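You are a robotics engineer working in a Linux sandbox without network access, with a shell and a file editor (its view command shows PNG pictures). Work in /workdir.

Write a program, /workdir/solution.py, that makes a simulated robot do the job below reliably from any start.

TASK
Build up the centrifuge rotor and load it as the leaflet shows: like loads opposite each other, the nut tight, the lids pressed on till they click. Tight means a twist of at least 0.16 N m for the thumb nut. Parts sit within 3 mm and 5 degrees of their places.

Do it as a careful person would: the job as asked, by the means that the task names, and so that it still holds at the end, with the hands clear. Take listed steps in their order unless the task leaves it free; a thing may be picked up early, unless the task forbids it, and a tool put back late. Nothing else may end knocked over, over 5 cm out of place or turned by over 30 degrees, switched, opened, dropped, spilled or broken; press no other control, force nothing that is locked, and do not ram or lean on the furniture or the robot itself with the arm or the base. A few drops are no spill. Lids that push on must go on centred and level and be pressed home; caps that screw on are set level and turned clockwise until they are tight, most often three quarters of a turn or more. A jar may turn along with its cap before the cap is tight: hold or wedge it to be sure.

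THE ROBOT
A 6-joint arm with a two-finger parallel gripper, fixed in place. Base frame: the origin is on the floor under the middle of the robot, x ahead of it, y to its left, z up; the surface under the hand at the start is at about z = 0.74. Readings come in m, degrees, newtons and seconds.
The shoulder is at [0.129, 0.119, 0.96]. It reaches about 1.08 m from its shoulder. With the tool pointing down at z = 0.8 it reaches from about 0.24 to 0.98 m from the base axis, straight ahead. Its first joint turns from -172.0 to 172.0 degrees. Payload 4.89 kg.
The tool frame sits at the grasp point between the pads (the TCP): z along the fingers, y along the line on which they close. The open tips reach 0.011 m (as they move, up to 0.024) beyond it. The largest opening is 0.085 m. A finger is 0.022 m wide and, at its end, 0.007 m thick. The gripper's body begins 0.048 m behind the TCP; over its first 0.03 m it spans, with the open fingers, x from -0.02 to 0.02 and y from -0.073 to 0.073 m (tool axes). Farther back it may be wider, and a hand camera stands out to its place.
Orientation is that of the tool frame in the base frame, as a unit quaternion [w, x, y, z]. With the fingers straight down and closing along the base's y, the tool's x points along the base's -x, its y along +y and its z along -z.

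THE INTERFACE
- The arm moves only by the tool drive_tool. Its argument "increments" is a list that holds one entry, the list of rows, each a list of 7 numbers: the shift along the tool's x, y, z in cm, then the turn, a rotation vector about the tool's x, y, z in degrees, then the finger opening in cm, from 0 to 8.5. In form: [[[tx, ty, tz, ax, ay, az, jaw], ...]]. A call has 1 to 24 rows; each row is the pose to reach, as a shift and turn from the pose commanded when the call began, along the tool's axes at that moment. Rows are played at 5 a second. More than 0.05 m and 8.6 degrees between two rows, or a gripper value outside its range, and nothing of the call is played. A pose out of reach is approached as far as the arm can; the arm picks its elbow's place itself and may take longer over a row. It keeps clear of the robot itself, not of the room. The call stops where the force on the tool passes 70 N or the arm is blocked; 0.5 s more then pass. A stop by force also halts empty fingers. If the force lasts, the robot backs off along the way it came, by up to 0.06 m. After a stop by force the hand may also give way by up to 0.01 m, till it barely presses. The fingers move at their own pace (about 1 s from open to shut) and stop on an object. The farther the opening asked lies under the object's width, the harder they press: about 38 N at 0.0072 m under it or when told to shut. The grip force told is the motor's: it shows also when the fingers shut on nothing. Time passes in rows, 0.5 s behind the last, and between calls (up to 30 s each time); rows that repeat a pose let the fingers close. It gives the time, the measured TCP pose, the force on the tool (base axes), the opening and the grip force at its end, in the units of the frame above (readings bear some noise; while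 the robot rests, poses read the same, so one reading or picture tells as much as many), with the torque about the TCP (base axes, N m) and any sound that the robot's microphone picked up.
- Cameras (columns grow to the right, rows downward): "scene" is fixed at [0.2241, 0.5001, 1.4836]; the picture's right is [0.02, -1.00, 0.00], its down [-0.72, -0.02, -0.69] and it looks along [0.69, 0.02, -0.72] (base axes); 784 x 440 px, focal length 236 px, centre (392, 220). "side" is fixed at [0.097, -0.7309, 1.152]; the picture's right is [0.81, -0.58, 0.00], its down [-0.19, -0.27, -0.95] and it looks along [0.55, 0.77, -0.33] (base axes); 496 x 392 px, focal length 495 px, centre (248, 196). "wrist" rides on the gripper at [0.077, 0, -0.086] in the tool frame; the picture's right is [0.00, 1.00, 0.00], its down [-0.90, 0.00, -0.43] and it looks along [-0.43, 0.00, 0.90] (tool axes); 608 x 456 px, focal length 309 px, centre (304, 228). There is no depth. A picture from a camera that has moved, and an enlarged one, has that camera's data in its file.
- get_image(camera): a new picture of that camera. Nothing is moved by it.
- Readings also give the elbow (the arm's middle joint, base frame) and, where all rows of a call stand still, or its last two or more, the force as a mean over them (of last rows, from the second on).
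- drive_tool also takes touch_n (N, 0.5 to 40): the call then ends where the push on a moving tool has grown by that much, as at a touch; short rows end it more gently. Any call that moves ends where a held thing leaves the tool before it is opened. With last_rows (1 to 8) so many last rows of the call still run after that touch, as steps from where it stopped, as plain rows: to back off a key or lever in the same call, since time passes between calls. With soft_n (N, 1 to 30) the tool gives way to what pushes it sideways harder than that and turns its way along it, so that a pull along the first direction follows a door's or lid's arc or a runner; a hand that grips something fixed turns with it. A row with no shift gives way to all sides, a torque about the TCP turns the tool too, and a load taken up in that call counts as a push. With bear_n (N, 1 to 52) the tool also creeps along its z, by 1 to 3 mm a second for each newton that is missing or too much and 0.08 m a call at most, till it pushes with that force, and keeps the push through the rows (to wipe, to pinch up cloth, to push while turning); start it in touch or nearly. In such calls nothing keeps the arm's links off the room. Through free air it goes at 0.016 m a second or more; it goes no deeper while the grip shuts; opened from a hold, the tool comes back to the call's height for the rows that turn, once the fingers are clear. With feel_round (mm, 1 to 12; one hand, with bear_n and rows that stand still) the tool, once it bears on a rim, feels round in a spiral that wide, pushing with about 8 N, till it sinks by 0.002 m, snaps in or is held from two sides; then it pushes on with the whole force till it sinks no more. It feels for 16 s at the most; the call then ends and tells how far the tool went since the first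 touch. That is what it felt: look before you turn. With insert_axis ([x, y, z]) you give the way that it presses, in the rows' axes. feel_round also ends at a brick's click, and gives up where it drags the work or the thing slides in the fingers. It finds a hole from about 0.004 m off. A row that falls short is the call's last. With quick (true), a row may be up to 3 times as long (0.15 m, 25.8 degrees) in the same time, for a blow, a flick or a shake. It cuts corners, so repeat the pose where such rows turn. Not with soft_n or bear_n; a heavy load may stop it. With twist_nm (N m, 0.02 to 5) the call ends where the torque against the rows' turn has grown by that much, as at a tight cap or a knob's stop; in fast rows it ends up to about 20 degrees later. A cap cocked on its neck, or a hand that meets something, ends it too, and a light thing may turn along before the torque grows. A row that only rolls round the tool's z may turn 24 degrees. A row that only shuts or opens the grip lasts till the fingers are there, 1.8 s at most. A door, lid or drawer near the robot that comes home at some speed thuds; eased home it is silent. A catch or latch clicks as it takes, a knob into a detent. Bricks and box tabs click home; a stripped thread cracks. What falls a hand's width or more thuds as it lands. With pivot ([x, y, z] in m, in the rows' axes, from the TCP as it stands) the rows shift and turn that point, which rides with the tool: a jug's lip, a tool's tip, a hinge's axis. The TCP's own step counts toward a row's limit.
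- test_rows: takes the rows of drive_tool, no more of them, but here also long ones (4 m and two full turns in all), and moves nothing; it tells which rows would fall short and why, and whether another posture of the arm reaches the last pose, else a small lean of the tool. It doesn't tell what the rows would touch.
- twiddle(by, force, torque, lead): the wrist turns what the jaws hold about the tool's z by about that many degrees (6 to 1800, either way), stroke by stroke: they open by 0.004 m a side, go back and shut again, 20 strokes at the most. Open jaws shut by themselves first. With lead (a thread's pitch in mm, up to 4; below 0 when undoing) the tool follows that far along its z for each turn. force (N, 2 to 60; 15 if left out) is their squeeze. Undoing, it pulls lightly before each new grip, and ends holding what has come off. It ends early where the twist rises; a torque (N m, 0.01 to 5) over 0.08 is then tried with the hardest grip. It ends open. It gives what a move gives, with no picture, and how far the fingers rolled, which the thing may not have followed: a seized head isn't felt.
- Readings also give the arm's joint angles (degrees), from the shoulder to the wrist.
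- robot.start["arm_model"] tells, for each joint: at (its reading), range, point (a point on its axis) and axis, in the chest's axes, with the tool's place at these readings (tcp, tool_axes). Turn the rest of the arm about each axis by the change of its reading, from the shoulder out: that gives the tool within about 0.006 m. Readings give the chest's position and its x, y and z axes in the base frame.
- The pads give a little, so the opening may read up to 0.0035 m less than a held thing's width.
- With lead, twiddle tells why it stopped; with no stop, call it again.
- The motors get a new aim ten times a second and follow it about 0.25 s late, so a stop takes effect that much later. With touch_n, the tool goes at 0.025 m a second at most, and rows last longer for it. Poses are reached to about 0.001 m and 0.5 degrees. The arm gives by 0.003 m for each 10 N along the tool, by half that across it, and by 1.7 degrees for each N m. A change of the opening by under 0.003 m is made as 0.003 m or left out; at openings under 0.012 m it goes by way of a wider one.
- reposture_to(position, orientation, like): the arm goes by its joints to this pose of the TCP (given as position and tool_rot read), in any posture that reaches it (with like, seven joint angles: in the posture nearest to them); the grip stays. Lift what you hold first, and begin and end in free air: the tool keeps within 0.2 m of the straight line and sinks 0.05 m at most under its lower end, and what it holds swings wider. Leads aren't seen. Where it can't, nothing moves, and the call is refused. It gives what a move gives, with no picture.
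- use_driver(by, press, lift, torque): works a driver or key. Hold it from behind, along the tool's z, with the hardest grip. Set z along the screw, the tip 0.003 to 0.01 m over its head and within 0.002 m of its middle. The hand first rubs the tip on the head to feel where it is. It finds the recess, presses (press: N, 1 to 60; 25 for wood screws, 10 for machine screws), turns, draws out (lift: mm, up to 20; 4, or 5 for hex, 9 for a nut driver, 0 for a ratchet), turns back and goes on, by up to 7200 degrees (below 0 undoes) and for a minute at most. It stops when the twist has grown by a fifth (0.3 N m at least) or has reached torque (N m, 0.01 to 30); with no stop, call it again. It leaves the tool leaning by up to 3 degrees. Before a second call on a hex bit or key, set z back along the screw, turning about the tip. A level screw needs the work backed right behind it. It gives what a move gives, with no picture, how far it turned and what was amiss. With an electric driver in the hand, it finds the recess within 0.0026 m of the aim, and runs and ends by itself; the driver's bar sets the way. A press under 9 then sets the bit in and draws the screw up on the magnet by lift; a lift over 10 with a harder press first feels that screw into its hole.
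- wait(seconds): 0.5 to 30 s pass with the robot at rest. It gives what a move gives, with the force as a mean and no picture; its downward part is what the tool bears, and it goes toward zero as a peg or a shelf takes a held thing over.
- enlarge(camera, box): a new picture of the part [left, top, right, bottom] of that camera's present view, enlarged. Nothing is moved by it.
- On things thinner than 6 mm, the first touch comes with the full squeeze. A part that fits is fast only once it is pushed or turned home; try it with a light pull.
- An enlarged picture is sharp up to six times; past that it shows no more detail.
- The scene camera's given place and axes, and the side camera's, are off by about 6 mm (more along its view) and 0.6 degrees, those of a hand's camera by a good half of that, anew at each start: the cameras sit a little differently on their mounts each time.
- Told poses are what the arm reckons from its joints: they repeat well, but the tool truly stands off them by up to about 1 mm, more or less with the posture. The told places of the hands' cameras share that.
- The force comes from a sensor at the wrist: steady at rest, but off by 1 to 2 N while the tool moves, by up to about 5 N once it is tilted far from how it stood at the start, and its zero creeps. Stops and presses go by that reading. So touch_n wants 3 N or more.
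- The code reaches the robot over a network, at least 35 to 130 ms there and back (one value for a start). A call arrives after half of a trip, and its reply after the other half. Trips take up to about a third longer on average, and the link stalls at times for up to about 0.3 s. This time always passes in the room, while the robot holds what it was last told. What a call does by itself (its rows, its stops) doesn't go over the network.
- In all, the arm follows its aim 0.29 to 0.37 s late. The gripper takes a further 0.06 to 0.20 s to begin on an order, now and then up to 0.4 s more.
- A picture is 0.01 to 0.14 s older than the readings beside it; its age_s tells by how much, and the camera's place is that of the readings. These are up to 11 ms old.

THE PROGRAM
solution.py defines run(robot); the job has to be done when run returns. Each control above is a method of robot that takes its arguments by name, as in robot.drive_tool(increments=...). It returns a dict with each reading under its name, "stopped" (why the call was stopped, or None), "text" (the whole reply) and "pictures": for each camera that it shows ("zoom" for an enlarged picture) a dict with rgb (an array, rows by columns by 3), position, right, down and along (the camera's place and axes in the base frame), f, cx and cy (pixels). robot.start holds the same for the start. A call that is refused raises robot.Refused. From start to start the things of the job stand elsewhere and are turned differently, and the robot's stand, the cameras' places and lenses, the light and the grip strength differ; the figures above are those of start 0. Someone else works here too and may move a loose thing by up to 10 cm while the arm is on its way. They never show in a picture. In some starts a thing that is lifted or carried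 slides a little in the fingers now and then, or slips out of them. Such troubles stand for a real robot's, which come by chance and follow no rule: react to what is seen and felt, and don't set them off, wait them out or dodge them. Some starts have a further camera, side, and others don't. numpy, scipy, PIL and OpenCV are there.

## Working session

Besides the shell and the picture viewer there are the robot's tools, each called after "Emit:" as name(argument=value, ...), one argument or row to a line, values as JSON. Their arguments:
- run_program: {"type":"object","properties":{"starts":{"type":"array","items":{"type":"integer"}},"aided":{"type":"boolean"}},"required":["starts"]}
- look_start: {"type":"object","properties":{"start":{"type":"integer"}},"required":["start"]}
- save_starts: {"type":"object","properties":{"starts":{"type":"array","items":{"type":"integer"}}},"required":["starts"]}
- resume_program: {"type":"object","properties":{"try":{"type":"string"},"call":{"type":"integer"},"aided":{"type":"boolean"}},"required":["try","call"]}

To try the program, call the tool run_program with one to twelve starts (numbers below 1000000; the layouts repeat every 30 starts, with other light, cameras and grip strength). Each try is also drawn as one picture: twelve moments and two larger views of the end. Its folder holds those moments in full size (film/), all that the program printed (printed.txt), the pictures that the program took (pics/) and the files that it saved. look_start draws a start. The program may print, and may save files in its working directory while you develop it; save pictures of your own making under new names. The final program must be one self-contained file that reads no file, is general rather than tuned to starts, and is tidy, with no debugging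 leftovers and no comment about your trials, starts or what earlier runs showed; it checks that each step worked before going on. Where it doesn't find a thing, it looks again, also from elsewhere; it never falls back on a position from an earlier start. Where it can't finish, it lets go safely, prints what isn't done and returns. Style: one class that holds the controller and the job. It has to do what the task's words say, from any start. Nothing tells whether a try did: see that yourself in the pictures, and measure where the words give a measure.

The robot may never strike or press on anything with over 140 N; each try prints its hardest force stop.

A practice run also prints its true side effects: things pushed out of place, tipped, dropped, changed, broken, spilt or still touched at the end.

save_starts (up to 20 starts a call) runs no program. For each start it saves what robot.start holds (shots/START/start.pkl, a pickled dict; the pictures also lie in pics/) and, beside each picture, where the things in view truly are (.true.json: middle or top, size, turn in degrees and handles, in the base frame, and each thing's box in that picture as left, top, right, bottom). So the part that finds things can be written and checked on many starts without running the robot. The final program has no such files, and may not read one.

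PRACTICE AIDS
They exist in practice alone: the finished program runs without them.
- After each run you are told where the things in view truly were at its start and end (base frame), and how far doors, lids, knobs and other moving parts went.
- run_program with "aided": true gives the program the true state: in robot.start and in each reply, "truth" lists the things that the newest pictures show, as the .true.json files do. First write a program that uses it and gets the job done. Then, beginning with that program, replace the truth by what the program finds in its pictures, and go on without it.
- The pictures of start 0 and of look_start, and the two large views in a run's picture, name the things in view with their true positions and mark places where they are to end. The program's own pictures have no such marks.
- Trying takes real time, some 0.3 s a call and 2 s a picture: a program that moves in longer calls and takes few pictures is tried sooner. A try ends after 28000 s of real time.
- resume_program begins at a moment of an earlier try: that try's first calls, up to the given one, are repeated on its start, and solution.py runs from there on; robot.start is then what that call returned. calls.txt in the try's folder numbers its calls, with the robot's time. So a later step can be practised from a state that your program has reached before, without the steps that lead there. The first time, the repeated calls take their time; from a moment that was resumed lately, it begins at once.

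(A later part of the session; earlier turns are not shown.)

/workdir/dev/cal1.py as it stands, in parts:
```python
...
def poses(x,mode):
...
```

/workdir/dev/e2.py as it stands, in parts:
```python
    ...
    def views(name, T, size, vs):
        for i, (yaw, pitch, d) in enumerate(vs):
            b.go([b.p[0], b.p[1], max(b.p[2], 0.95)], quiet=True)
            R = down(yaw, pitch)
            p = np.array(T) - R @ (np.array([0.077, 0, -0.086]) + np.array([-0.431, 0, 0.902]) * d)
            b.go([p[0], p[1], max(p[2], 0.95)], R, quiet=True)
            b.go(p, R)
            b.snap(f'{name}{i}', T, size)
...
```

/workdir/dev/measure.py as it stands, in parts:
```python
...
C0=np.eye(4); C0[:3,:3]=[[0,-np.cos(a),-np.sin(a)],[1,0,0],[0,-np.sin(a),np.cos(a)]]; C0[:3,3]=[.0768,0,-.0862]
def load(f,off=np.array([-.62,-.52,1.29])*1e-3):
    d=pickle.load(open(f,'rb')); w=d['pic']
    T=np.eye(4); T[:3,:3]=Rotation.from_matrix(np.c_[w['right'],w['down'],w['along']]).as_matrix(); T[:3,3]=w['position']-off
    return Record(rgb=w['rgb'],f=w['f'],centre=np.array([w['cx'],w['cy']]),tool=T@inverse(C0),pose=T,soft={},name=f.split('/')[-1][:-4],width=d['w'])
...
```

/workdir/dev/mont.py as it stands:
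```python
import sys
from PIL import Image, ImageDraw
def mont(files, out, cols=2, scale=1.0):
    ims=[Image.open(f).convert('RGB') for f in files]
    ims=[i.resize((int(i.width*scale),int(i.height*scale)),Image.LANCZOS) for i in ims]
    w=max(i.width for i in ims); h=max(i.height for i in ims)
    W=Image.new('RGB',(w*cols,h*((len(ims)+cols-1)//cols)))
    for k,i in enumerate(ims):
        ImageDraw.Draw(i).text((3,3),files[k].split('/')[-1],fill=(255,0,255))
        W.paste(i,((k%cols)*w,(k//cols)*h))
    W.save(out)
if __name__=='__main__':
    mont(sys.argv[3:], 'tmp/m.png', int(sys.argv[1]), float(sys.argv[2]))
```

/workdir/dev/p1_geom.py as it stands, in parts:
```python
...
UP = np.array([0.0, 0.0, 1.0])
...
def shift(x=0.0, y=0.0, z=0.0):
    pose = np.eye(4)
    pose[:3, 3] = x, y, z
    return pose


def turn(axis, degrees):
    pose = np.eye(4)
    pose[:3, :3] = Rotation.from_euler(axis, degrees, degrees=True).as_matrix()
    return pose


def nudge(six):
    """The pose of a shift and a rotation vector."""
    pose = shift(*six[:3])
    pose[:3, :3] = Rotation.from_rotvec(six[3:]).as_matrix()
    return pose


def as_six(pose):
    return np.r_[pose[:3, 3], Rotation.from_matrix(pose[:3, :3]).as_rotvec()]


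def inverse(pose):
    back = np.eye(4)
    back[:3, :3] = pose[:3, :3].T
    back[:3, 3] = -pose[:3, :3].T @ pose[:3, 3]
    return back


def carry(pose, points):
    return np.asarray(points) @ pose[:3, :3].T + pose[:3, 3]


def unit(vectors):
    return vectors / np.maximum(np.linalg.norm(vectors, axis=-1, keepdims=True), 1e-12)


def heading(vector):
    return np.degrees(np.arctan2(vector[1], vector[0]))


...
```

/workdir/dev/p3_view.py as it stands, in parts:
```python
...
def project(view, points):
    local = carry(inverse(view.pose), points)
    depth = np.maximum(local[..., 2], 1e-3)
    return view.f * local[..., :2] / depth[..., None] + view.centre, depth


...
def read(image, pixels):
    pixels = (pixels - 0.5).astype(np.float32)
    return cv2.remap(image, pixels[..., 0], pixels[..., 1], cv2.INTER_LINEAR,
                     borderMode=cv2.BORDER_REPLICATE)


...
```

View /workdir/tmp/m.png

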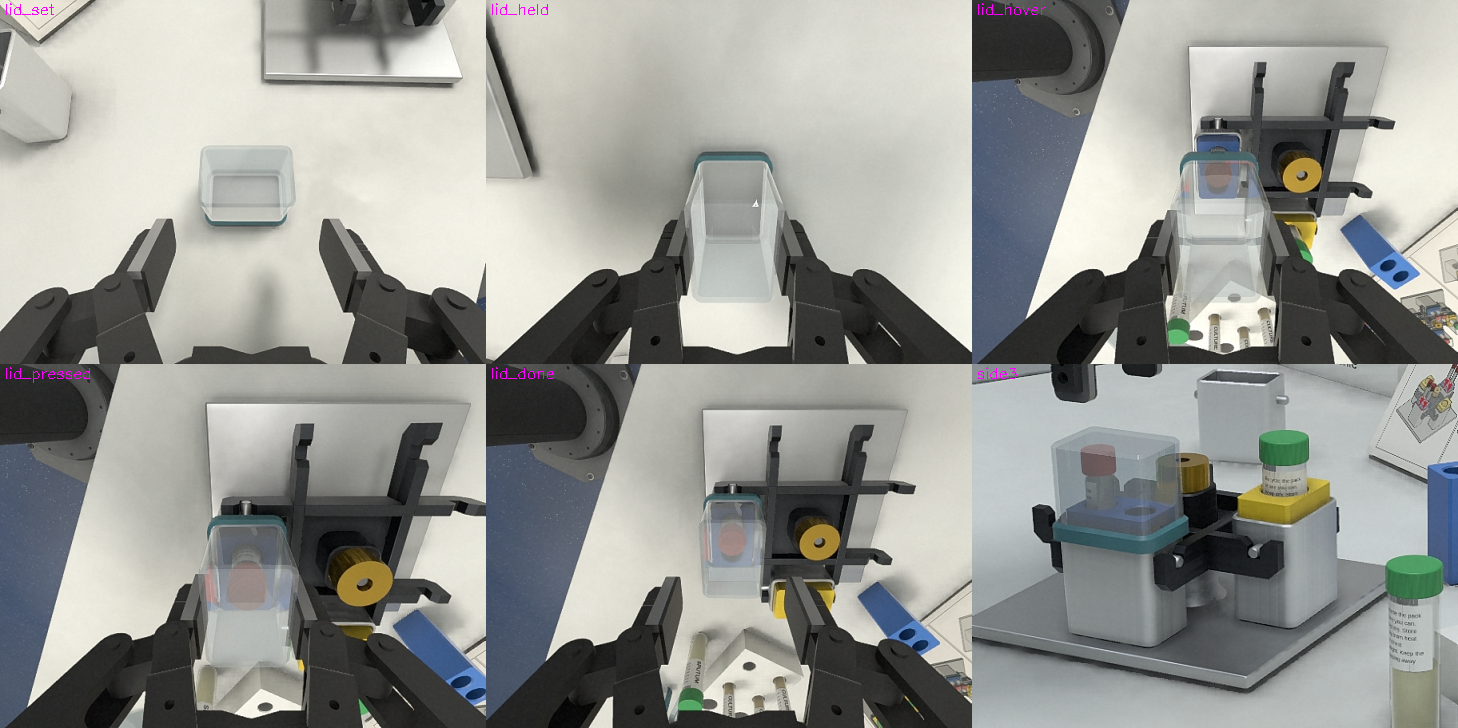

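```bash
cd /workdir; python dev/mont.py 5 0.6 $(for i in $(seq 1 15); do ls shots/$i/pics/*wrist.png; done)
```

```text
(no output)
```

View /workdir/tmp/m.png

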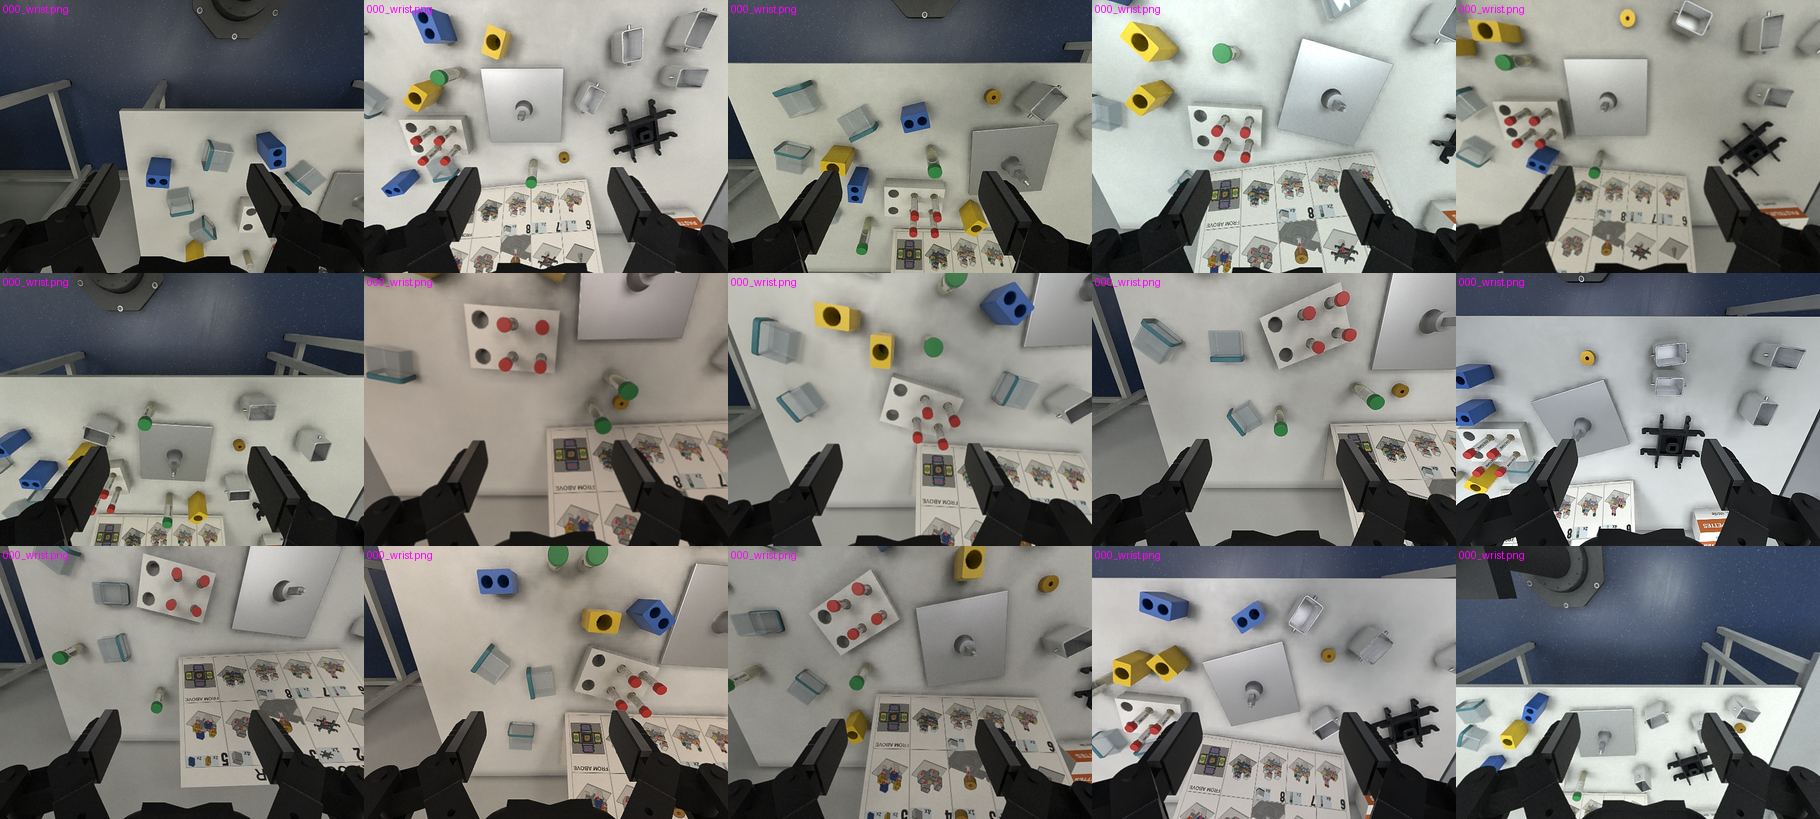

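```bash
cd /workdir; cat runs/010_start0/calls.txt | sed -n '126,150p' | cut -c1-250; grep -h "stopped in row\|out of reach" runs/00*/log.txt | cut -c1-600 | tail -3
cat > tmp/t.py <<'E'
import pickle
exec(open('dev/p1_geom.py').read())
for s in range(0,30,3):
    st=pickle.load(open(f'shots/{s}/start.pkl','rb')); w=st['pictures']['wrist']
    q=st['tool_rot']; T=shift(*st['position']); T[:3,:3]=Rotation.from_quat([*q[1:],q[0]]).as_matrix()
    C=shift(*w['position']); C[:3,:3]=np.c_[w['right'],w['down'],w['along']]
    M=inverse(T)@C
    print(s,st['position'],q,M[:3,3].round(4),M[:3,2].round(4),w['f'],w['rgb'].shape,st['grip_width'],list(st['pictures']))
print(st.keys(), w.keys())
E
python tmp/t.py
```

```text
126 347.2 s drive_tool
127 348.5 s drive_tool
128 349.8 s drive_tool
129 350.6 s drive_tool
130 354.7 s drive_tool
131 356.2 s drive_tool
132 359.4 s drive_tool
133 361.1 s drive_tool
134 362.8 s drive_tool
135 368.3 s reposture_to
136 370.0 s drive_tool
137 373.3 s drive_tool
138 374.8 s drive_tool
139 375.9 s drive_tool
140 376.0 s get_image
141 377.3 s drive_tool
142 380.6 s drive_tool
143 381.9 s drive_tool
144 383.3 s drive_tool
145 385.0 s drive_tool
146 385.1 s get_image
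147 386.8 s drive_tool
148 389.9 s drive_tool
149 391.0 s drive_tool
150 391.0 s get_image
 t 367.2 z 0.9769 err [-11.1 -66.   -1.3] [ 0.65 -8.99  4.37] f [-1.4  0.8 -0.8] [-0.04, -0.22, -0.15] w 0.0595 37.4  {'out of reach, approached as far as the arm can': 'row 14 (row 14: joint 6 at its end (1 is at the shoulder); short by 0.023 m and 3.0 degrees)'}
lid down t 371.8 z 0.7842 err [-42.9 -71.3  10. ] [ 0.83 -9.    3.93] f [-1.1  0.1  0.2] [-0.02, -0.18, -0.09] w 0.0595 37.6 stopped in row 11: the force on the tool {}
lid insert t 392.7 z 0.8862 err [-0.6  2.5 13.4] [-0.1   0.06  0.18] f [-0.4 -0.3  0.9] [0.07, -0.05, 0.02] w 0.0 26.2 stopped in row 13: the force on the tool {}
0 [0.4486, -0.0701, 1.0394] [0.0, 0.0, 1.0, 0.0] [ 0.0774 -0.0008 -0.0876] [-4.311e-01 -5.000e-04  9.023e-01] 308.7 (456, 608, 3) 0.0851 ['scene', 'wrist', 'side']
3 [0.4439, -0.0727, 1.0541] [0.001, 0.002, 1.0, 0.0] [ 0.0774  0.0005 -0.088 ] [-4.286e-01 -2.000e-04  9.035e-01] 308.7 (456, 608, 3) 0.0851 ['scene', 'wrist', 'side']
6 [0.3556, 0.3169, 1.0785] [0.0, 0.0, 1.0, -0.001] [ 0.0761  0.     -0.0874] [-4.297e-01  2.000e-04  9.029e-01] 308.7 (456, 608, 3) 0.0851 ['scene', 'wrist', 'side']
9 [0.5602, -0.0142, 1.061] [0.0, 0.0, 1.0, 0.0] [ 0.0759 -0.0002 -0.0874] [-4.308e-01  1.000e-04  9.024e-01] 308.7 (456, 608, 3) 0.0853 ['scene', 'wrist', 'side']
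12 [0.6121, -0.0214, 1.0424] [0.001, 0.0, 1.0, 0.0] [ 0.0762 -0.0005 -0.0876] [-0.4304  0.0023  0.9027] 308.7 (456, 608, 3) 0.0851 ['scene', 'wrist', 'side']
15 [0.2326, 0.4149, 1.1191] [0.0, 0.0, 1.0, 0.0] [ 0.0762  0.0008 -0.088 ] [-4.304e-01  8.000e-04  9.027e-01] 308.7 (456, 608, 3) 0.0851 ['scene', 'wrist', 'side']
18 [0.4571, 0.4276, 1.0594] [0.0, 0.0, 1.0, 0.001] [ 0.0758  0.0005 -0.088 ] [-0.43   -0.0029  0.9028] 308.7 (456, 608, 3) 0.0852 ['scene', 'wrist', 'side']
21 [0.6094, 0.0374, 1.0293] [0.0, 0.0, 1.0, 0.0] [ 0.0767  0.0012 -0.0881] [-4.307e-01 -3.000e-04  9.025e-01] 308.7 (456, 608, 3) 0.0851 ['scene', 'wrist', 'side']
24 [0.5584, -0.048, 1.0518] [0.0, 0.0, 1.0, 0.0] [ 0.0772 -0.0012 -0.0881] [-4.290e-01 -6.000e-04  9.032e-01] 308.7 (456, 608, 3) 0.0851 ['scene', 'wrist', 'side']
27 [0.3581, -0.4933, 1.0977] [0.0, 0.001, 1.0, 0.001] [ 0.0776 -0.0006 -0.0878] [-0.4313 -0.001   0.9022] 308.7 (456, 608, 3) 0.0851 ['scene', 'wrist', 'side']
dict_keys(['stopped', 'text', 'clock', 'position', 'tool_rot', 'force', 'wrist_torque', 'grip_width', 'grip_force', 'joint angles', 'elbow', 'chest position', 'chest axes', 'pictures', 'arm_model']) dict_keys(['position', 'right', 'down', 'along', 'f', 'cx', 'cy', 'age_s', 'rgb'])
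```

```bash
cd /workdir; cat > dev/p4_arm.py <<'E'


# ---------------------------------------------------------------- the arm and its hand

def hand_at(x, y, z, yaw, lean=0.0):
    """The tool pointing down, turned by yaw and leaning about its closing axis."""
    return shift(x, y, z) @ turn('z', yaw) @ turn('y', 180 + lean)


def measure_arm(start):
    """The link lengths and joint ranges, from the arm's own model."""
    model = start['arm_model']
    base, shoulder, _, elbow, wrist, knuckle, flange = np.array(model['point'])
    side, reach, spin = np.array(model['axis'])[[1, 5, 6]]
    centre = knuckle + reach * ((flange - knuckle) @ reach)
    return Record(foot=base + start['chest position'], side=(knuckle - base) @ side,
                  upper=np.linalg.norm(np.cross(elbow - shoulder, side)),
                  fore=np.linalg.norm(np.cross(wrist - elbow, side)),
                  wrist=np.linalg.norm(centre - knuckle), hand=(model['tcp'] - centre) @ spin,
                  limits=np.delete(np.array(model['range']), 2, axis=0))


def joints_for(arm, tool):
    """The six joint angles (degrees) for a tool pose, elbow up; None if it is out of reach."""
    centre = tool[:3, 3] - arm.hand * tool[:3, 2] - arm.foot
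    radius = np.hypot(*centre[:2])
    if radius < arm.side + 0.05:
        return None
    swing = np.arctan2(centre[1], centre[0]) - np.arcsin(arm.side / radius)
    out = np.array([np.cos(swing), np.sin(swing), 0.0])
    side = np.array([-out[1], out[0], 0.0])
    link = unit(np.cross(tool[:3, 2], side))
    wrist = centre - arm.wrist * link
    span = np.array([wrist @ out, wrist[2]])
    bend = (span @ span - arm.upper ** 2 - arm.fore ** 2) / (2 * arm.upper * arm.fore)
    if abs(bend) > 1:
        return None
    bend = np.arccos(bend)
    lift = np.arctan2(*span) - np.arctan2(arm.fore * np.sin(bend), arm.upper + arm.fore * np.cos(bend))
    angles = np.degrees([swing, lift, bend, lift + bend + np.arctan2(link[2], link @ out),
                         np.arccos(np.clip(tool[:3, 2] @ side, -1, 1)),
                         np.arctan2(link @ tool[:3, 1], -link @ tool[:3, 0])])
    inside = (angles > arm.limits[:, 0]) & (angles < arm.limits[:, 1])
    return angles if inside.all() else None


def posture(arm, angles):
    """The tool pose at these joint angles, and the chain of points from elbow to wrist."""
    swing, lift, bend, tip, tilt, spin = np.radians(angles)
    out = np.array([np.cos(swing), np.sin(swing), 0.0])
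    side = np.array([-out[1], out[0], 0.0])
    link = np.cos(tip - lift - bend) * out + np.sin(tip - lift - bend) * UP
    elbow = arm.foot + arm.upper * (np.sin(lift) * out + np.cos(lift) * UP)
    wrist = elbow + arm.fore * (np.sin(lift + bend) * out + np.cos(lift + bend) * UP)
    centre = wrist + arm.side * side + arm.wrist * link
    z = np.cos(tilt) * side + np.sin(tilt) * np.cross(side, link)
    x = -np.cos(spin) * link - np.sin(spin) * np.cross(z, link)
    tool = shift(*centre + arm.hand * z)
    tool[:3, :3] = np.c_[x, np.cross(z, x), z]
    return tool, np.array([elbow, wrist, wrist + arm.side * side, centre])


def steps_between(start, goal, step):
    """How many rows it takes from one pose to another, with at most step (m) to a row."""
    six = as_six(inverse(start) @ goal)
    return int(max(np.linalg.norm(six[:3]) / step, np.degrees(np.linalg.norm(six[3:])) / 8)) + 1


def line(start, goal, step=0.045):
    six, count = as_six(inverse(start) @ goal), steps_between(start, goal, step)
    return [start @ nudge(six * k / count) for k in range(1, count + 1)]


def arc(arm, start, goal):
    """The poses on the way on which all joints turn evenly."""
    first, last = joints_for(arm, start), joints_for(arm, goal)
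    way = [start] + [posture(arm, angles)[0] for angles in np.linspace(first, last, 9)[1:]]
    count = 8 * max(np.linalg.norm(six[:3]) / 0.045 if np.linalg.norm(six[:3]) / 0.045 > np.degrees(np.linalg.norm(six[3:])) / 8 else np.degrees(np.linalg.norm(six[3:])) / 8
                    for six in (as_six(inverse(a) @ b) for a, b in zip(way, way[1:])))
    return [posture(arm, angles)[0] for angles in np.linspace(first, last, int(count) + 2)[1:]]
E
cat > dev/e8.py <<'E'
import pickle,time
SIGHT=np.array([-np.sin(np.radians(11)),0,np.cos(np.radians(11))])
class Collect:
    def __init__(s,robot):
        s.robot=robot; s.arm=measure_arm(robot.start); s.note(robot.start); s.aim=s.tool; s.jaw=.085
        s.told=inverse(s.tool)@s.cam(robot.start['pictures']['wrist']); s.views=[]; s.things={}; s.log=open('log.txt','w',buffering=1); s.t0=time.time()
    def cam(s,w):
        C=shift(*w['position']); C[:3,:3]=Rotation.from_matrix(np.c_[w['right'],w['down'],w['along']]).as_matrix(); return C
    def note(s,r):
        q=r['tool_rot']; s.tool=shift(*r['position']); s.tool[:3,:3]=Rotation.from_quat([*q[1:],q[0]]).as_matrix(); s.width=r['grip_width']; return r
    def drive(s,poses):
        for k in range(0,len(poses),20):
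            ch=poses[k:k+20]; rows=[]
            for p in ch:
                d=as_six(inverse(s.aim)@p); rows.append([*map(float,d[:3]*100),*map(float,np.degrees(d[3:])),s.jaw*100])
            r=s.note(s.robot.drive_tool(increments=[rows])); s.aim=ch[-1]
            print(round(time.time()-s.t0,1),r['clock'],len(rows),(as_six(inverse(s.aim)@s.tool)*1e3).round(1),r['stopped'],[k for k in r if 'reach' in k],file=s.log)
    def looking(s,point,yaw,lean,dist):
        T=hand_at(0,0,0,yaw,lean); T[:3,3]=point-T[:3,:3]@(s.told[:3,3]+dist*SIGHT); return T
    def snap(s,tag,point=None,size=None):
        if point is None: r=s.robot.get_image(camera='wrist'); w=r['pictures']['wrist']
        else:
            v=Record(pose=s.tool@s.told,f=308.7,centre=np.array([304,228])); px,d=project(v,np.array(point)); h=max(size/2*308.7/d,38)
            r=s.robot.enlarge(camera='wrist',box=[int(px[0]-h*4/3),int(px[1]-h),int(px[0]+h*4/3),int(px[1]+h)]); w=r['pictures']['zoom']
        T=s.cam(w)@inverse(s.told); drift=(T[:3,3]-s.tool[:3,3])*1e3; T[:3,3]=s.tool[:3,3]
        s.views.append(dict(tag=tag,tool=T,f=w['f'],c=(w['cx'],w['cy']),png=cv2.imencode('.png',w['rgb'])[1],width=s.width,cam=s.cam(w)))
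        print(round(time.time()-s.t0,1),tag,'drift',drift.round(2),w['age_s'],file=s.log)
        tr=r.get('truth') or []
        for t in (tr['things'] if isinstance(tr,dict) else tr): s.things[(t['name'],tuple(t['centre']))]=t
def run(robot):
    c=Collect(robot)
    c.drive(line(c.aim,shift(z=1.135-c.aim[2,3])@c.aim))
    az=np.arange(-55,72,18)
    if c.aim[1,3]>.08: az=az[::-1]
    for k,a in enumerate(az):
        for r in ((.6,.65),(.65,.6))[k%2]:
            T=c.looking(np.array([.06+r*np.cos(np.radians(a)),r*np.sin(np.radians(a)),.74]),a-90,11,.48)
            c.drive(arc(c.arm,c.aim,T)+[T]); c.snap('survey')
    st=[t for t in c.things.values() if t['name']=='rotor stand'][0]; p=np.array([*st['centre'][:2],.80]); a=heading(p-[.06,0,0])
    for yaw,lean,d in [(a-90,0,.4),(a-140,0,.25),(a-20,0,.25),(a+90,11,.25),(a+90,-10,.4)]:
        T=c.looking(p,yaw,lean,d); c.drive(arc(c.arm,c.aim,T)+[T]); c.snap('stand',p,.1)
        if d<.3: c.snap('near')
    tb=[t['centre'] for t in c.things.values() if t['name']=='culture tube']; p=np.mean(tb,0); a=heading(p-[.06,0,0])
    for yaw,lean,d in [(a+90,-15,.4),(a-0,-15,.4),(a-90,-15,.4)]:
        T=c.looking(p,yaw,lean,d); c.drive(arc(c.arm,c.aim,T)+[T]); c.snap('rack',p,.19)
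    pickle.dump(dict(views=c.views,told=c.told,things=list(c.things.values())),open('data.pkl','wb'))
E
cat dev/p1_geom.py dev/p3_view.py dev/p4_arm.py dev/e8.py > solution.py
cat > tmp/t.py <<'E'
exec(open('solution.py').read())
st=pickle.load(open('shots/0/start.pkl','rb')); arm=measure_arm(st)
T=hand_at(.6,.2,.9,40,20)@turn('x',10); q=joints_for(arm,T); print(q, abs(posture(arm,q)[0]-T).max())
w=arc(arm,T,hand_at(.4,-.4,.9,-140,0)); print(len(w),[round(x[2,3],3) for x in w])
E
python tmp/t.py
```

```text
[ 14.26977533  26.44475534  92.97972989 105.58148269 107.61729168
 -25.34245292] 4.996003610813204e-16
23 [np.float64(0.9), np.float64(0.899), np.float64(0.899), np.float64(0.899), np.float64(0.899), np.float64(0.899), np.float64(0.898), np.float64(0.898), np.float64(0.898), np.float64(0.898), np.float64(0.898), np.float64(0.898), np.float64(0.898), np.float64(0.898), np.float64(0.898), np.float64(0.898), np.float64(0.898), np.float64(0.899), np.float64(0.899), np.float64(0.899), np.float64(0.899), np.float64(0.9), np.float64(0.9)]
```

Emit:
run_program(
  starts=[0,2,6,11,13,27],
  aided=true,
)

```text
start 0: the program ran to its end; ended at 57 s after 52 calls; force stops 0; side effects: none; picture: runs/011_start0/film.png
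truly, at the start (base frame, m): rotor stand middle [0.588, 0.177, 0.787], turned 29.0 degrees; centrifuge rotor middle [0.604, 0.607, 0.758], turned 131.0 degrees; rotor bucket middle [0.421, 0.241, 0.773], turned -91.0 degrees; tube adapter middle [0.762, 0.128, 0.776], turned -11.0 degrees; culture tube middle [0.655, -0.031, 0.795], turned -95.0 degrees; culture tube middle [0.651, -0.081, 0.795], turned -95.0 degrees; rotor bucket middle [0.564, 0.382, 0.773], turned -93.0 degrees; tube adapter middle [0.452, -0.057, 0.776], turned 128.0 degrees; culture tube middle [0.707, -0.035, 0.795], turned -95.0 degrees; culture tube middle [0.703, -0.085, 0.795], turned -95.0 degrees; rotor bucket middle [0.783, 0.442, 0.773], turned -52.0 degrees; tube adapter middle [0.777, 0.236, 0.776], turned -21.0 degrees; specimen bottle middle [0.469, -0.32, 0.79], turned -103.0 degrees; rotor bucket middle [0.439, 0.58, 0.773], turned -103.0 degrees; tube adapter middle [0.845, -0.176, 0.776], turned 89.0 degrees; specimen bottle middle [0.586, -0.052, 0.79], turned -108.0 degrees
truly, at the end (base frame, m): rotor stand middle [0.588, 0.177, 0.787], turned 29.0 degrees; centrifuge rotor middle [0.604, 0.607, 0.758], turned 131.0 degrees; rotor bucket middle [0.421, 0.241, 0.773], turned -91.0 degrees; tube adapter middle [0.762, 0.128, 0.776], turned -11.0 degrees; culture tube middle [0.655, -0.031, 0.795], turned -95.0 degrees; culture tube middle [0.651, -0.081, 0.795], turned -95.0 degrees; rotor bucket middle [0.564, 0.382, 0.773], turned -93.0 degrees; tube adapter middle [0.452, -0.057, 0.776], turned 128.0 degrees; culture tube middle [0.707, -0.035, 0.795], turned -95.0 degrees; culture tube middle [0.703, -0.085, 0.795], turned -95.0 degrees; rotor bucket middle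 [0.783, 0.442, 0.773], turned -52.0 degrees; tube adapter middle [0.777, 0.236, 0.776], turned -21.0 degrees; specimen bottle middle [0.469, -0.32, 0.79], turned -103.0 degrees; rotor bucket middle [0.439, 0.58, 0.773], turned -103.0 degrees; tube adapter middle [0.845, -0.176, 0.776], turned 89.0 degrees; specimen bottle middle [0.586, -0.052, 0.79], turned -108.0 degrees

start 2: the program ran to its end; ended at 59 s after 53 calls; force stops 0; side effects: none; picture: runs/011_start2/film.png
truly, at the start (base frame, m): rotor stand middle [0.62, 0.235, 0.787], turned -90.0 degrees; centrifuge rotor middle [0.684, 0.541, 0.758], turned -160.0 degrees; rotor bucket middle [0.481, 0.453, 0.773], turned -168.0 degrees; tube adapter middle [0.829, -0.12, 0.776], turned -76.0 degrees; culture tube middle [0.664, 0.06, 0.795], turned -90.0 degrees; culture tube middle [0.664, 0.01, 0.795], turned -90.0 degrees; rotor bucket middle [0.456, 0.572, 0.773], turned 169.0 degrees; tube adapter middle [0.448, 0.077, 0.776], turned -169.0 degrees; culture tube middle [0.716, 0.06, 0.795], turned -90.0 degrees; culture tube middle [0.716, 0.01, 0.795], turned -90.0 degrees; rotor bucket middle [0.585, 0.387, 0.773], turned 157.0 degrees; tube adapter middle [0.579, 0.017, 0.776], turned 140.0 degrees; specimen bottle middle [0.534, 0.089, 0.79], turned -155.0 degrees; rotor bucket middle [0.54, 0.585, 0.773], turned -91.0 degrees; tube adapter middle [0.475, 0.193, 0.776], turned 157.0 degrees; specimen bottle middle [0.783, 0.253, 0.79], turned -176.0 degrees
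truly, at the end (base frame, m): rotor stand middle [0.62, 0.235, 0.787], turned -90.0 degrees; centrifuge rotor middle [0.684, 0.541, 0.758], turned -160.0 degrees; rotor bucket middle [0.481, 0.453, 0.773], turned -168.0 degrees; tube adapter middle [0.829, -0.12, 0.776], turned -76.0 degrees; culture tube middle [0.664, 0.06, 0.795], turned -90.0 degrees; culture tube middle [0.664, 0.01, 0.795], turned -90.0 degrees; rotor bucket middle [0.456, 0.572, 0.773], turned 169.0 degrees; tube adapter middle [0.448, 0.077, 0.776], turned -169.0 degrees; culture tube middle [0.716, 0.06, 0.795], turned -90.0 degrees; culture tube middle [0.716, 0.01, 0.795], turned -90.0 degrees; rotor bucket middle [0.585, 0.387, 0.773], turned 157.0 degrees; tube adapter middle [0.579, 0.017, 0.776], turned 140.0 degrees; specimen bottle middle [0.534, 0.089, 0.79], turned -155.0 degrees; rotor bucket middle [0.54, 0.585, 0.773], turned -91.0 degrees; tube adapter middle [0.475, 0.193, 0.776], turned 157.0 degrees; specimen bottle middle [0.783, 0.253, 0.79], turned -176.0 degrees

start 6: the program ran to its end; ended at 57 s after 53 calls; force stops 0; side effects: none; picture: runs/011_start6/film.png
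truly, at the start (base frame, m): rotor stand middle [0.61, 0.3, 0.787], turned -94.0 degrees; centrifuge rotor middle [0.811, 0.636, 0.758], turned 67.0 degrees; rotor bucket middle [0.455, 0.49, 0.773], turned -89.0 degrees; tube adapter middle [0.654, -0.064, 0.776], turned -96.0 degrees; culture tube middle [0.658, 0.133, 0.795], turned -82.0 degrees; culture tube middle [0.665, 0.083, 0.795], turned -82.0 degrees; rotor bucket middle [0.514, 0.127, 0.773], turned 68.0 degrees; tube adapter middle [0.553, -0.109, 0.776], turned 105.0 degrees; culture tube middle [0.71, 0.14, 0.795], turned -82.0 degrees; culture tube middle [0.717, 0.09, 0.795], turned -82.0 degrees; rotor bucket middle [0.705, 0.476, 0.773], turned 94.0 degrees; tube adapter middle [0.785, 0.366, 0.776], turned -38.0 degrees; specimen bottle middle [0.774, 0.281, 0.79], turned -59.0 degrees; rotor bucket middle [0.558, 0.648, 0.773], turned 3.0 degrees; tube adapter middle [0.591, 0.074, 0.776], turned 93.0 degrees; specimen bottle middle [0.464, 0.246, 0.79], turned -20.0 degrees
truly, at the end (base frame, m): rotor stand middle [0.61, 0.3, 0.787], turned -94.0 degrees; centrifuge rotor middle [0.811, 0.636, 0.758], turned 67.0 degrees; rotor bucket middle [0.455, 0.49, 0.773], turned -89.0 degrees; tube adapter middle [0.654, -0.064, 0.776], turned -96.0 degrees; culture tube middle [0.658, 0.133, 0.795], turned -82.0 degrees; culture tube middle [0.665, 0.083, 0.795], turned -82.0 degrees; rotor bucket middle [0.514, 0.127, 0.773], turned 68.0 degrees; tube adapter middle [0.553, -0.109, 0.776], turned 105.0 degrees; culture tube middle [0.71, 0.14, 0.795], turned -82.0 degrees; culture tube middle [0.717, 0.09, 0.795], turned -82.0 degrees; rotor bucket middle [0.705, 0.476, 0.773], turned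 94.0 degrees; tube adapter middle [0.785, 0.366, 0.776], turned -38.0 degrees; specimen bottle middle [0.774, 0.281, 0.79], turned -59.0 degrees; rotor bucket middle [0.558, 0.648, 0.773], turned 3.0 degrees; tube adapter middle [0.591, 0.074, 0.776], turned 93.0 degrees; specimen bottle middle [0.464, 0.246, 0.79], turned -20.0 degrees

start 11: the program ran to its end; ended at 57 s after 52 calls; force stops 0; side effects: none; picture: runs/011_start11/film.png
truly, at the start (base frame, m): rotor stand middle [0.544, 0.129, 0.787], turned 174.0 degrees; centrifuge rotor middle [0.65, 0.533, 0.758], turned 101.0 degrees; rotor bucket middle [0.452, 0.384, 0.773], turned -122.0 degrees; tube adapter middle [0.357, -0.228, 0.776], turned 171.0 degrees; culture tube middle [0.53, -0.057, 0.795], turned -103.0 degrees; culture tube middle [0.519, -0.106, 0.795], turned -103.0 degrees; rotor bucket middle [0.375, 0.26, 0.773], turned -152.0 degrees; tube adapter middle [0.426, -0.134, 0.776], turned -41.0 degrees; culture tube middle [0.581, -0.069, 0.795], turned -103.0 degrees; culture tube middle [0.57, -0.118, 0.795], turned -103.0 degrees; rotor bucket middle [0.621, 0.353, 0.773], turned 84.0 degrees; tube adapter middle [0.378, -0.039, 0.776], turned -85.0 degrees; specimen bottle middle [0.676, -0.357, 0.79], turned -38.0 degrees; rotor bucket middle [0.453, 0.551, 0.773], turned -90.0 degrees; tube adapter middle [0.389, 0.117, 0.776], turned 140.0 degrees; specimen bottle middle [0.8, -0.157, 0.79], turned -68.0 degrees
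truly, at the end (base frame, m): rotor stand middle [0.544, 0.129, 0.787], turned 174.0 degrees; centrifuge rotor middle [0.65, 0.533, 0.758], turned 101.0 degrees; rotor bucket middle [0.452, 0.384, 0.773], turned -122.0 degrees; tube adapter middle [0.357, -0.228, 0.776], turned 171.0 degrees; culture tube middle [0.53, -0.057, 0.795], turned -103.0 degrees; culture tube middle [0.519, -0.106, 0.795], turned -103.0 degrees; rotor bucket middle [0.375, 0.26, 0.773], turned -152.0 degrees; tube adapter middle [0.426, -0.134, 0.776], turned -41.0 degrees; culture tube middle [0.581, -0.069, 0.795], turned -103.0 degrees; culture tube middle [0.57, -0.118, 0.795], turned -103.0 degrees; rotor bucket middle [0.621, 0.353, 0.773], turned 84.0 degrees; tube adapter middle [0.378, -0.039, 0.776], turned -85.0 degrees; specimen bottle middle [0.676, -0.357, 0.79], turned -38.0 degrees; rotor bucket middle [0.453, 0.551, 0.773], turned -90.0 degrees; tube adapter middle [0.389, 0.117, 0.776], turned 140.0 degrees; specimen bottle middle [0.8, -0.157, 0.79], turned -68.0 degrees

start 13: the program ran to its end; ended at 59 s after 53 calls; force stops 0; side effects: none; picture: runs/011_start13/film.png
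truly, at the start (base frame, m): rotor stand middle [0.536, 0.2, 0.787], turned 100.0 degrees; centrifuge rotor middle [0.62, 0.578, 0.758], turned -171.0 degrees; rotor bucket middle [0.282, 0.135, 0.773], turned 103.0 degrees; tube adapter middle [0.334, 0.027, 0.776], turned 28.0 degrees; culture tube middle [0.427, -0.002, 0.795], turned -60.0 degrees; culture tube middle [0.452, -0.045, 0.795], turned -60.0 degrees; rotor bucket middle [0.521, 0.41, 0.773], turned -58.0 degrees; tube adapter middle [0.288, -0.3, 0.776], turned 116.0 degrees; culture tube middle [0.472, 0.024, 0.795], turned -60.0 degrees; culture tube middle [0.497, -0.019, 0.795], turned -60.0 degrees; rotor bucket middle [0.319, 0.319, 0.773], turned 133.0 degrees; tube adapter middle [0.747, -0.061, 0.776], turned 24.0 degrees; specimen bottle middle [0.594, -0.026, 0.79], turned 142.0 degrees; rotor bucket middle [0.352, 0.532, 0.773], turned 161.0 degrees; tube adapter middle [0.384, 0.181, 0.776], turned 2.0 degrees; specimen bottle middle [0.603, -0.294, 0.79], turned -78.0 degrees
truly, at the end (base frame, m): rotor stand middle [0.536, 0.2, 0.787], turned 100.0 degrees; centrifuge rotor middle [0.62, 0.578, 0.758], turned -171.0 degrees; rotor bucket middle [0.282, 0.135, 0.773], turned 103.0 degrees; tube adapter middle [0.334, 0.027, 0.776], turned 28.0 degrees; culture tube middle [0.427, -0.002, 0.795], turned -60.0 degrees; culture tube middle [0.452, -0.045, 0.795], turned -60.0 degrees; rotor bucket middle [0.521, 0.41, 0.773], turned -58.0 degrees; tube adapter middle [0.288, -0.3, 0.776], turned 116.0 degrees; culture tube middle [0.472, 0.024, 0.795], turned -60.0 degrees; culture tube middle [0.497, -0.019, 0.795], turned -60.0 degrees; rotor bucket middle [0.319, 0.319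, 0.773], turned 133.0 degrees; tube adapter middle [0.747, -0.061, 0.776], turned 24.0 degrees; specimen bottle middle [0.594, -0.026, 0.79], turned 142.0 degrees; rotor bucket middle [0.352, 0.532, 0.773], turned 161.0 degrees; tube adapter middle [0.384, 0.181, 0.776], turned 2.0 degrees; specimen bottle middle [0.603, -0.294, 0.79], turned -78.0 degrees

start 27: the program ran to its end; ended at 62 s after 53 calls; force stops 0; side effects: none; picture: runs/011_start27/film.png
truly, at the start (base frame, m): rotor stand middle [0.73, -0.214, 0.787], turned -52.0 degrees; centrifuge rotor middle [1.083, -0.01, 0.758], turned -41.0 degrees; rotor bucket middle [0.857, 0.059, 0.773], turned 135.0 degrees; tube adapter middle [0.286, -0.399, 0.776], turned -132.0 degrees; culture tube middle [0.669, -0.413, 0.795], turned -124.0 degrees; culture tube middle [0.641, -0.455, 0.795], turned -124.0 degrees; rotor bucket middle [0.918, 0.206, 0.773], turned -65.0 degrees; tube adapter middle [0.497, -0.515, 0.776], turned 9.0 degrees; culture tube middle [0.712, -0.442, 0.795], turned -124.0 degrees; culture tube middle [0.684, -0.484, 0.795], turned -124.0 degrees; rotor bucket middle [0.843, -0.083, 0.773], turned 11.0 degrees; tube adapter middle [0.414, -0.388, 0.776], turned 127.0 degrees; specimen bottle middle [0.605, -0.079, 0.79], turned 128.0 degrees; rotor bucket middle [0.958, 0.088, 0.773], turned 162.0 degrees; tube adapter middle [0.591, -0.615, 0.776], turned -85.0 degrees; specimen bottle middle [0.861, -0.29, 0.79], turned 48.0 degrees
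truly, at the end (base frame, m): rotor stand middle [0.73, -0.214, 0.787], turned -52.0 degrees; centrifuge rotor middle [1.083, -0.01, 0.758], turned -41.0 degrees; rotor bucket middle [0.857, 0.059, 0.773], turned 135.0 degrees; tube adapter middle [0.286, -0.399, 0.776], turned -132.0 degrees; culture tube middle [0.669, -0.413, 0.795], turned -124.0 degrees; culture tube middle [0.641, -0.455, 0.795], turned -124.0 degrees; rotor bucket middle [0.918, 0.206, 0.773], turned -65.0 degrees; tube adapter middle [0.497, -0.515, 0.776], turned 9.0 degrees; culture tube middle [0.712, -0.442, 0.795], turned -124.0 degrees; culture tube middle [0.684, -0.484, 0.795], turned -124.0 degrees; rotor bucket middle [0.843, -0.083, 0.773], turned 11.0 degrees; tube adapter middle [0.414, -0.388, 0.776], turned 127.0 degrees; specimen bottle middle [0.605, -0.079, 0.79], turned 128.0 degrees; rotor bucket middle [0.958, 0.088, 0.773], turned 162.0 degrees; tube adapter middle [0.591, -0.615, 0.776], turned -85.0 degrees; specimen bottle middle [0.861, -0.29, 0.79], turned 48.0 degrees
```

```bash
cd /workdir; cat runs/011_start0/log.txt | head -70
```

```text
1.0 1.4 3 [ 0.5  0.2  0.1  2.  -2.   0. ] None []
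4.7 6.0 20 [-0.5  0.4 -0.4 -1.4 -1.2  0.3] None []
6.1 survey drift [-0.12 -1.03 -0.31] 0.113
7.0 7.5 3 [ 0.1 -0.2  0.5 -1.2 -1.2 -1.6] None []
7.9 survey drift [-0.35 -1.39 -0.07] 0.092
9.0 9.5 6 [ 0.7  0.3 -0.5 -1.9 -0.4  2.9] None []
10.0 survey drift [-0.   -1.71 -0.42] 0.106
11.0 10.9 3 [-0.3  0.6 -0.4 -2.9  1.5  4.6] None []
12.0 survey drift [ 0.32 -1.24 -0.25] 0.085
13.4 12.9 6 [-0.4  0.   0.1 -0.8 -0.9 -2.1] None []
14.8 survey drift [ 0.11 -0.98  0.29] 0.112
15.6 14.4 3 [-0.4 -0.2 -0.4 -0.8 -0.9 -2.1] None []
16.5 survey drift [ 0.28 -1.19 -0.65] 0.111
17.8 16.4 6 [-0.4 -0.4 -0.3 -0.3 -3.6  5.2] None []
18.8 survey drift [ 0.46 -0.81 -0.21] 0.104
20.1 17.8 3 [ 0.   0.2 -0.4  0.6 -0.8 -3.2] None []
21.0 survey drift [ 0.29 -0.77 -0.2 ] 0.093
22.4 19.8 6 [-0.2  0.3 -0.1  1.1 -1.3  4.6] None []
23.7 survey drift [ 0.09 -0.51 -0.27] 0.107
24.8 21.3 3 [-0.3  0.   0.5  3.5  1.9  4.8] None []
25.9 survey drift [ 0.21 -0.49  0.13] 0.106
27.4 23.4 6 [ 0.1 -0.5 -0.2 -0.7  2.5  3.2] None []
28.4 survey drift [ 0.37 -0.22 -0.19] 0.109
29.8 24.8 3 [-0.  -0.1  0.3 -0.7  2.5  3.2] None []
30.8 survey drift [ 0.35 -0.26 -0.22] 0.112
32.3 26.8 6 [ 0.3 -0.3  0.1 -3.6 -0.7 -0.1] None []
33.5 survey drift [ 0.22 -0.2  -0.24] 0.102
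34.8 28.2 3 [ 0.2 -0.7  0.8 -1.1  0.6  0.2] None []
35.7 survey drift [-0.07 -0.05 -0.26] 0.091
37.0 30.2 6 [ 0.6 -0.2  0.5  5.8 -0.  -0.1] None []
38.8 survey drift [ 0.05  0.21 -0.33] 0.085
39.8 31.6 3 [-0.3 -0.5  0.4  3.9  2.2  1.7] None []
41.3 survey drift [ 0.04  0.45 -0.05] 0.107
43.7 35.0 12 [-0.7 -0.1  0.4  1.6 -1.2 -0.3] None []
44.9 stand drift [ 0.55 -0.58  0.15] 0.096
46.5 37.4 8 [-0.3  0.3  0.1  1.7  1.  -0.6] None []
47.7 stand drift [-0.   -1.26 -0.21] 0.087
48.6 near drift [-0.08 -1.28 -0.21] 0.084
51.8 41.7 17 [-0.6 -0.   0.5  4.   1.9  0.4] None []
52.8 stand drift [-0.08  0.3   0.16] 0.091
53.7 near drift [-0.17  0.3   0.16] 0.101
56.4 45.6 15 [-0.1 -0.7 -0.2  2.6  3.6 -0.3] None []
57.7 stand drift [-1.57 -0.94 -0.25] 0.094
58.5 near drift [-1.56 -0.92 -0.24] 0.094
59.9 47.7 6 [-0.  -0.4 -0.4  2.  -4.5  0.9] None []
60.7 stand drift [-1.54 -0.3  -0.22] 0.098
62.0 50.1 8 [ 0.3  0.1 -0.6 -3.7  0.8 -0.2] None []
63.0 rack drift [-1.29  0.5  -0.17] 0.092
64.8 53.5 13 [-0.5 -0.  -0.2 -0.2  0.7 -0.5] None []
66.2 rack drift [0.45 0.26 0.24] 0.108
68.5 57.0 13 [-0.1  0.1 -0.4 -3.9 -2.  -0.2] None []
69.5 rack drift [ 0.23 -1.59 -0.18] 0.1
```

```bash
cd /workdir; python dev/mont.py 4 0.75 $(ls runs/011_start27/pics/*wrist.png | sed -n '1~2p' | head -8) $(ls runs/011_start27/pics/*zoom.png | sed -n '2p;5p;6p;7p')
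```

```text
(no output)
```

View /workdir/tmp/m.png

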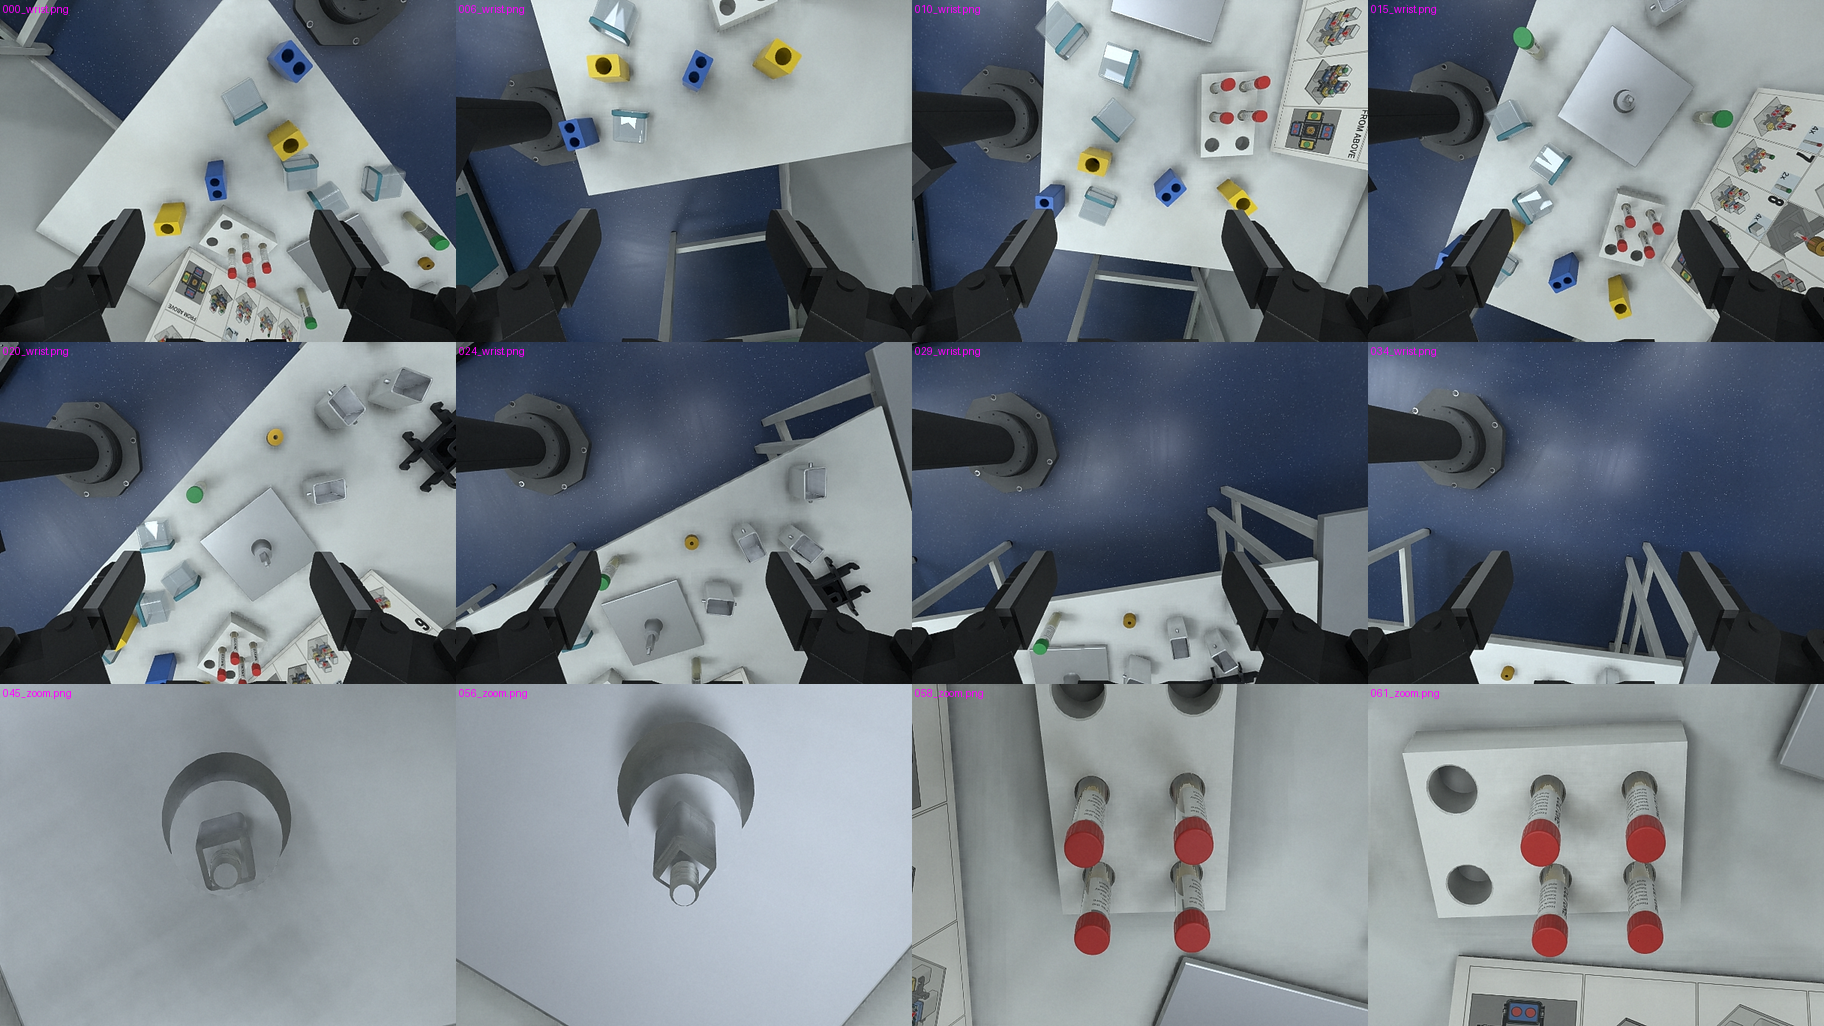

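```bash
cd /workdir; cat > dev/data.py <<'E'
import pickle,glob,time
def load_run(d,he=None):
    D=pickle.load(open(d+'/data.pkl','rb')); V=[]
    for v in D['views']:
        V.append(Record(rgb=cv2.imdecode(v['png'],1),f=v['f'],centre=np.array(v['c']),tool=v['tool'],pose=v['tool']@(D['told'] if he is None else he),soft={},tag=v['tag'],width=v['width']))
    return V,D['told'],D['things']
E
cat > tmp/t.py <<'E'
import sys
exec(open('dev/measure.py').read().split("items=dict")[0]); exec(open('dev/data.py').read())
he,P,Dm=pickle.load(open('tmp/meas.pkl','rb'))
V,told,things=load_run('runs/011_start0',C0@nudge(he)); V=[v for v in V if v.tag=='rack']
tb=np.array([t['centre'] for t in things if t['name']=='culture tube']); c=tb.mean(0)
F=shift(c[0],c[1],.74)@turn('z',-95)
ims=[]
for z in (.03,.036,.042):
  row=[]
  for v in V:
    g=np.stack(np.meshgrid(np.arange(-.07,.11,.0004),np.arange(-.06,.06,.0004)),-1); p=carry(F,np.dstack([g,np.full(g.shape[:2],z)]))
    im=read(v.rgb,project(v,p)[0]).copy()
    im[::25,::25]=(255,0,0); im[150,:]//=2; im[:,175]//=2
    row.append(im)
  ims.append(np.hstack(row))
cv2.imwrite('tmp/m.png',np.vstack(ims)[...,::-1])
E
python tmp/t.py
```

```text
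(no output)
```

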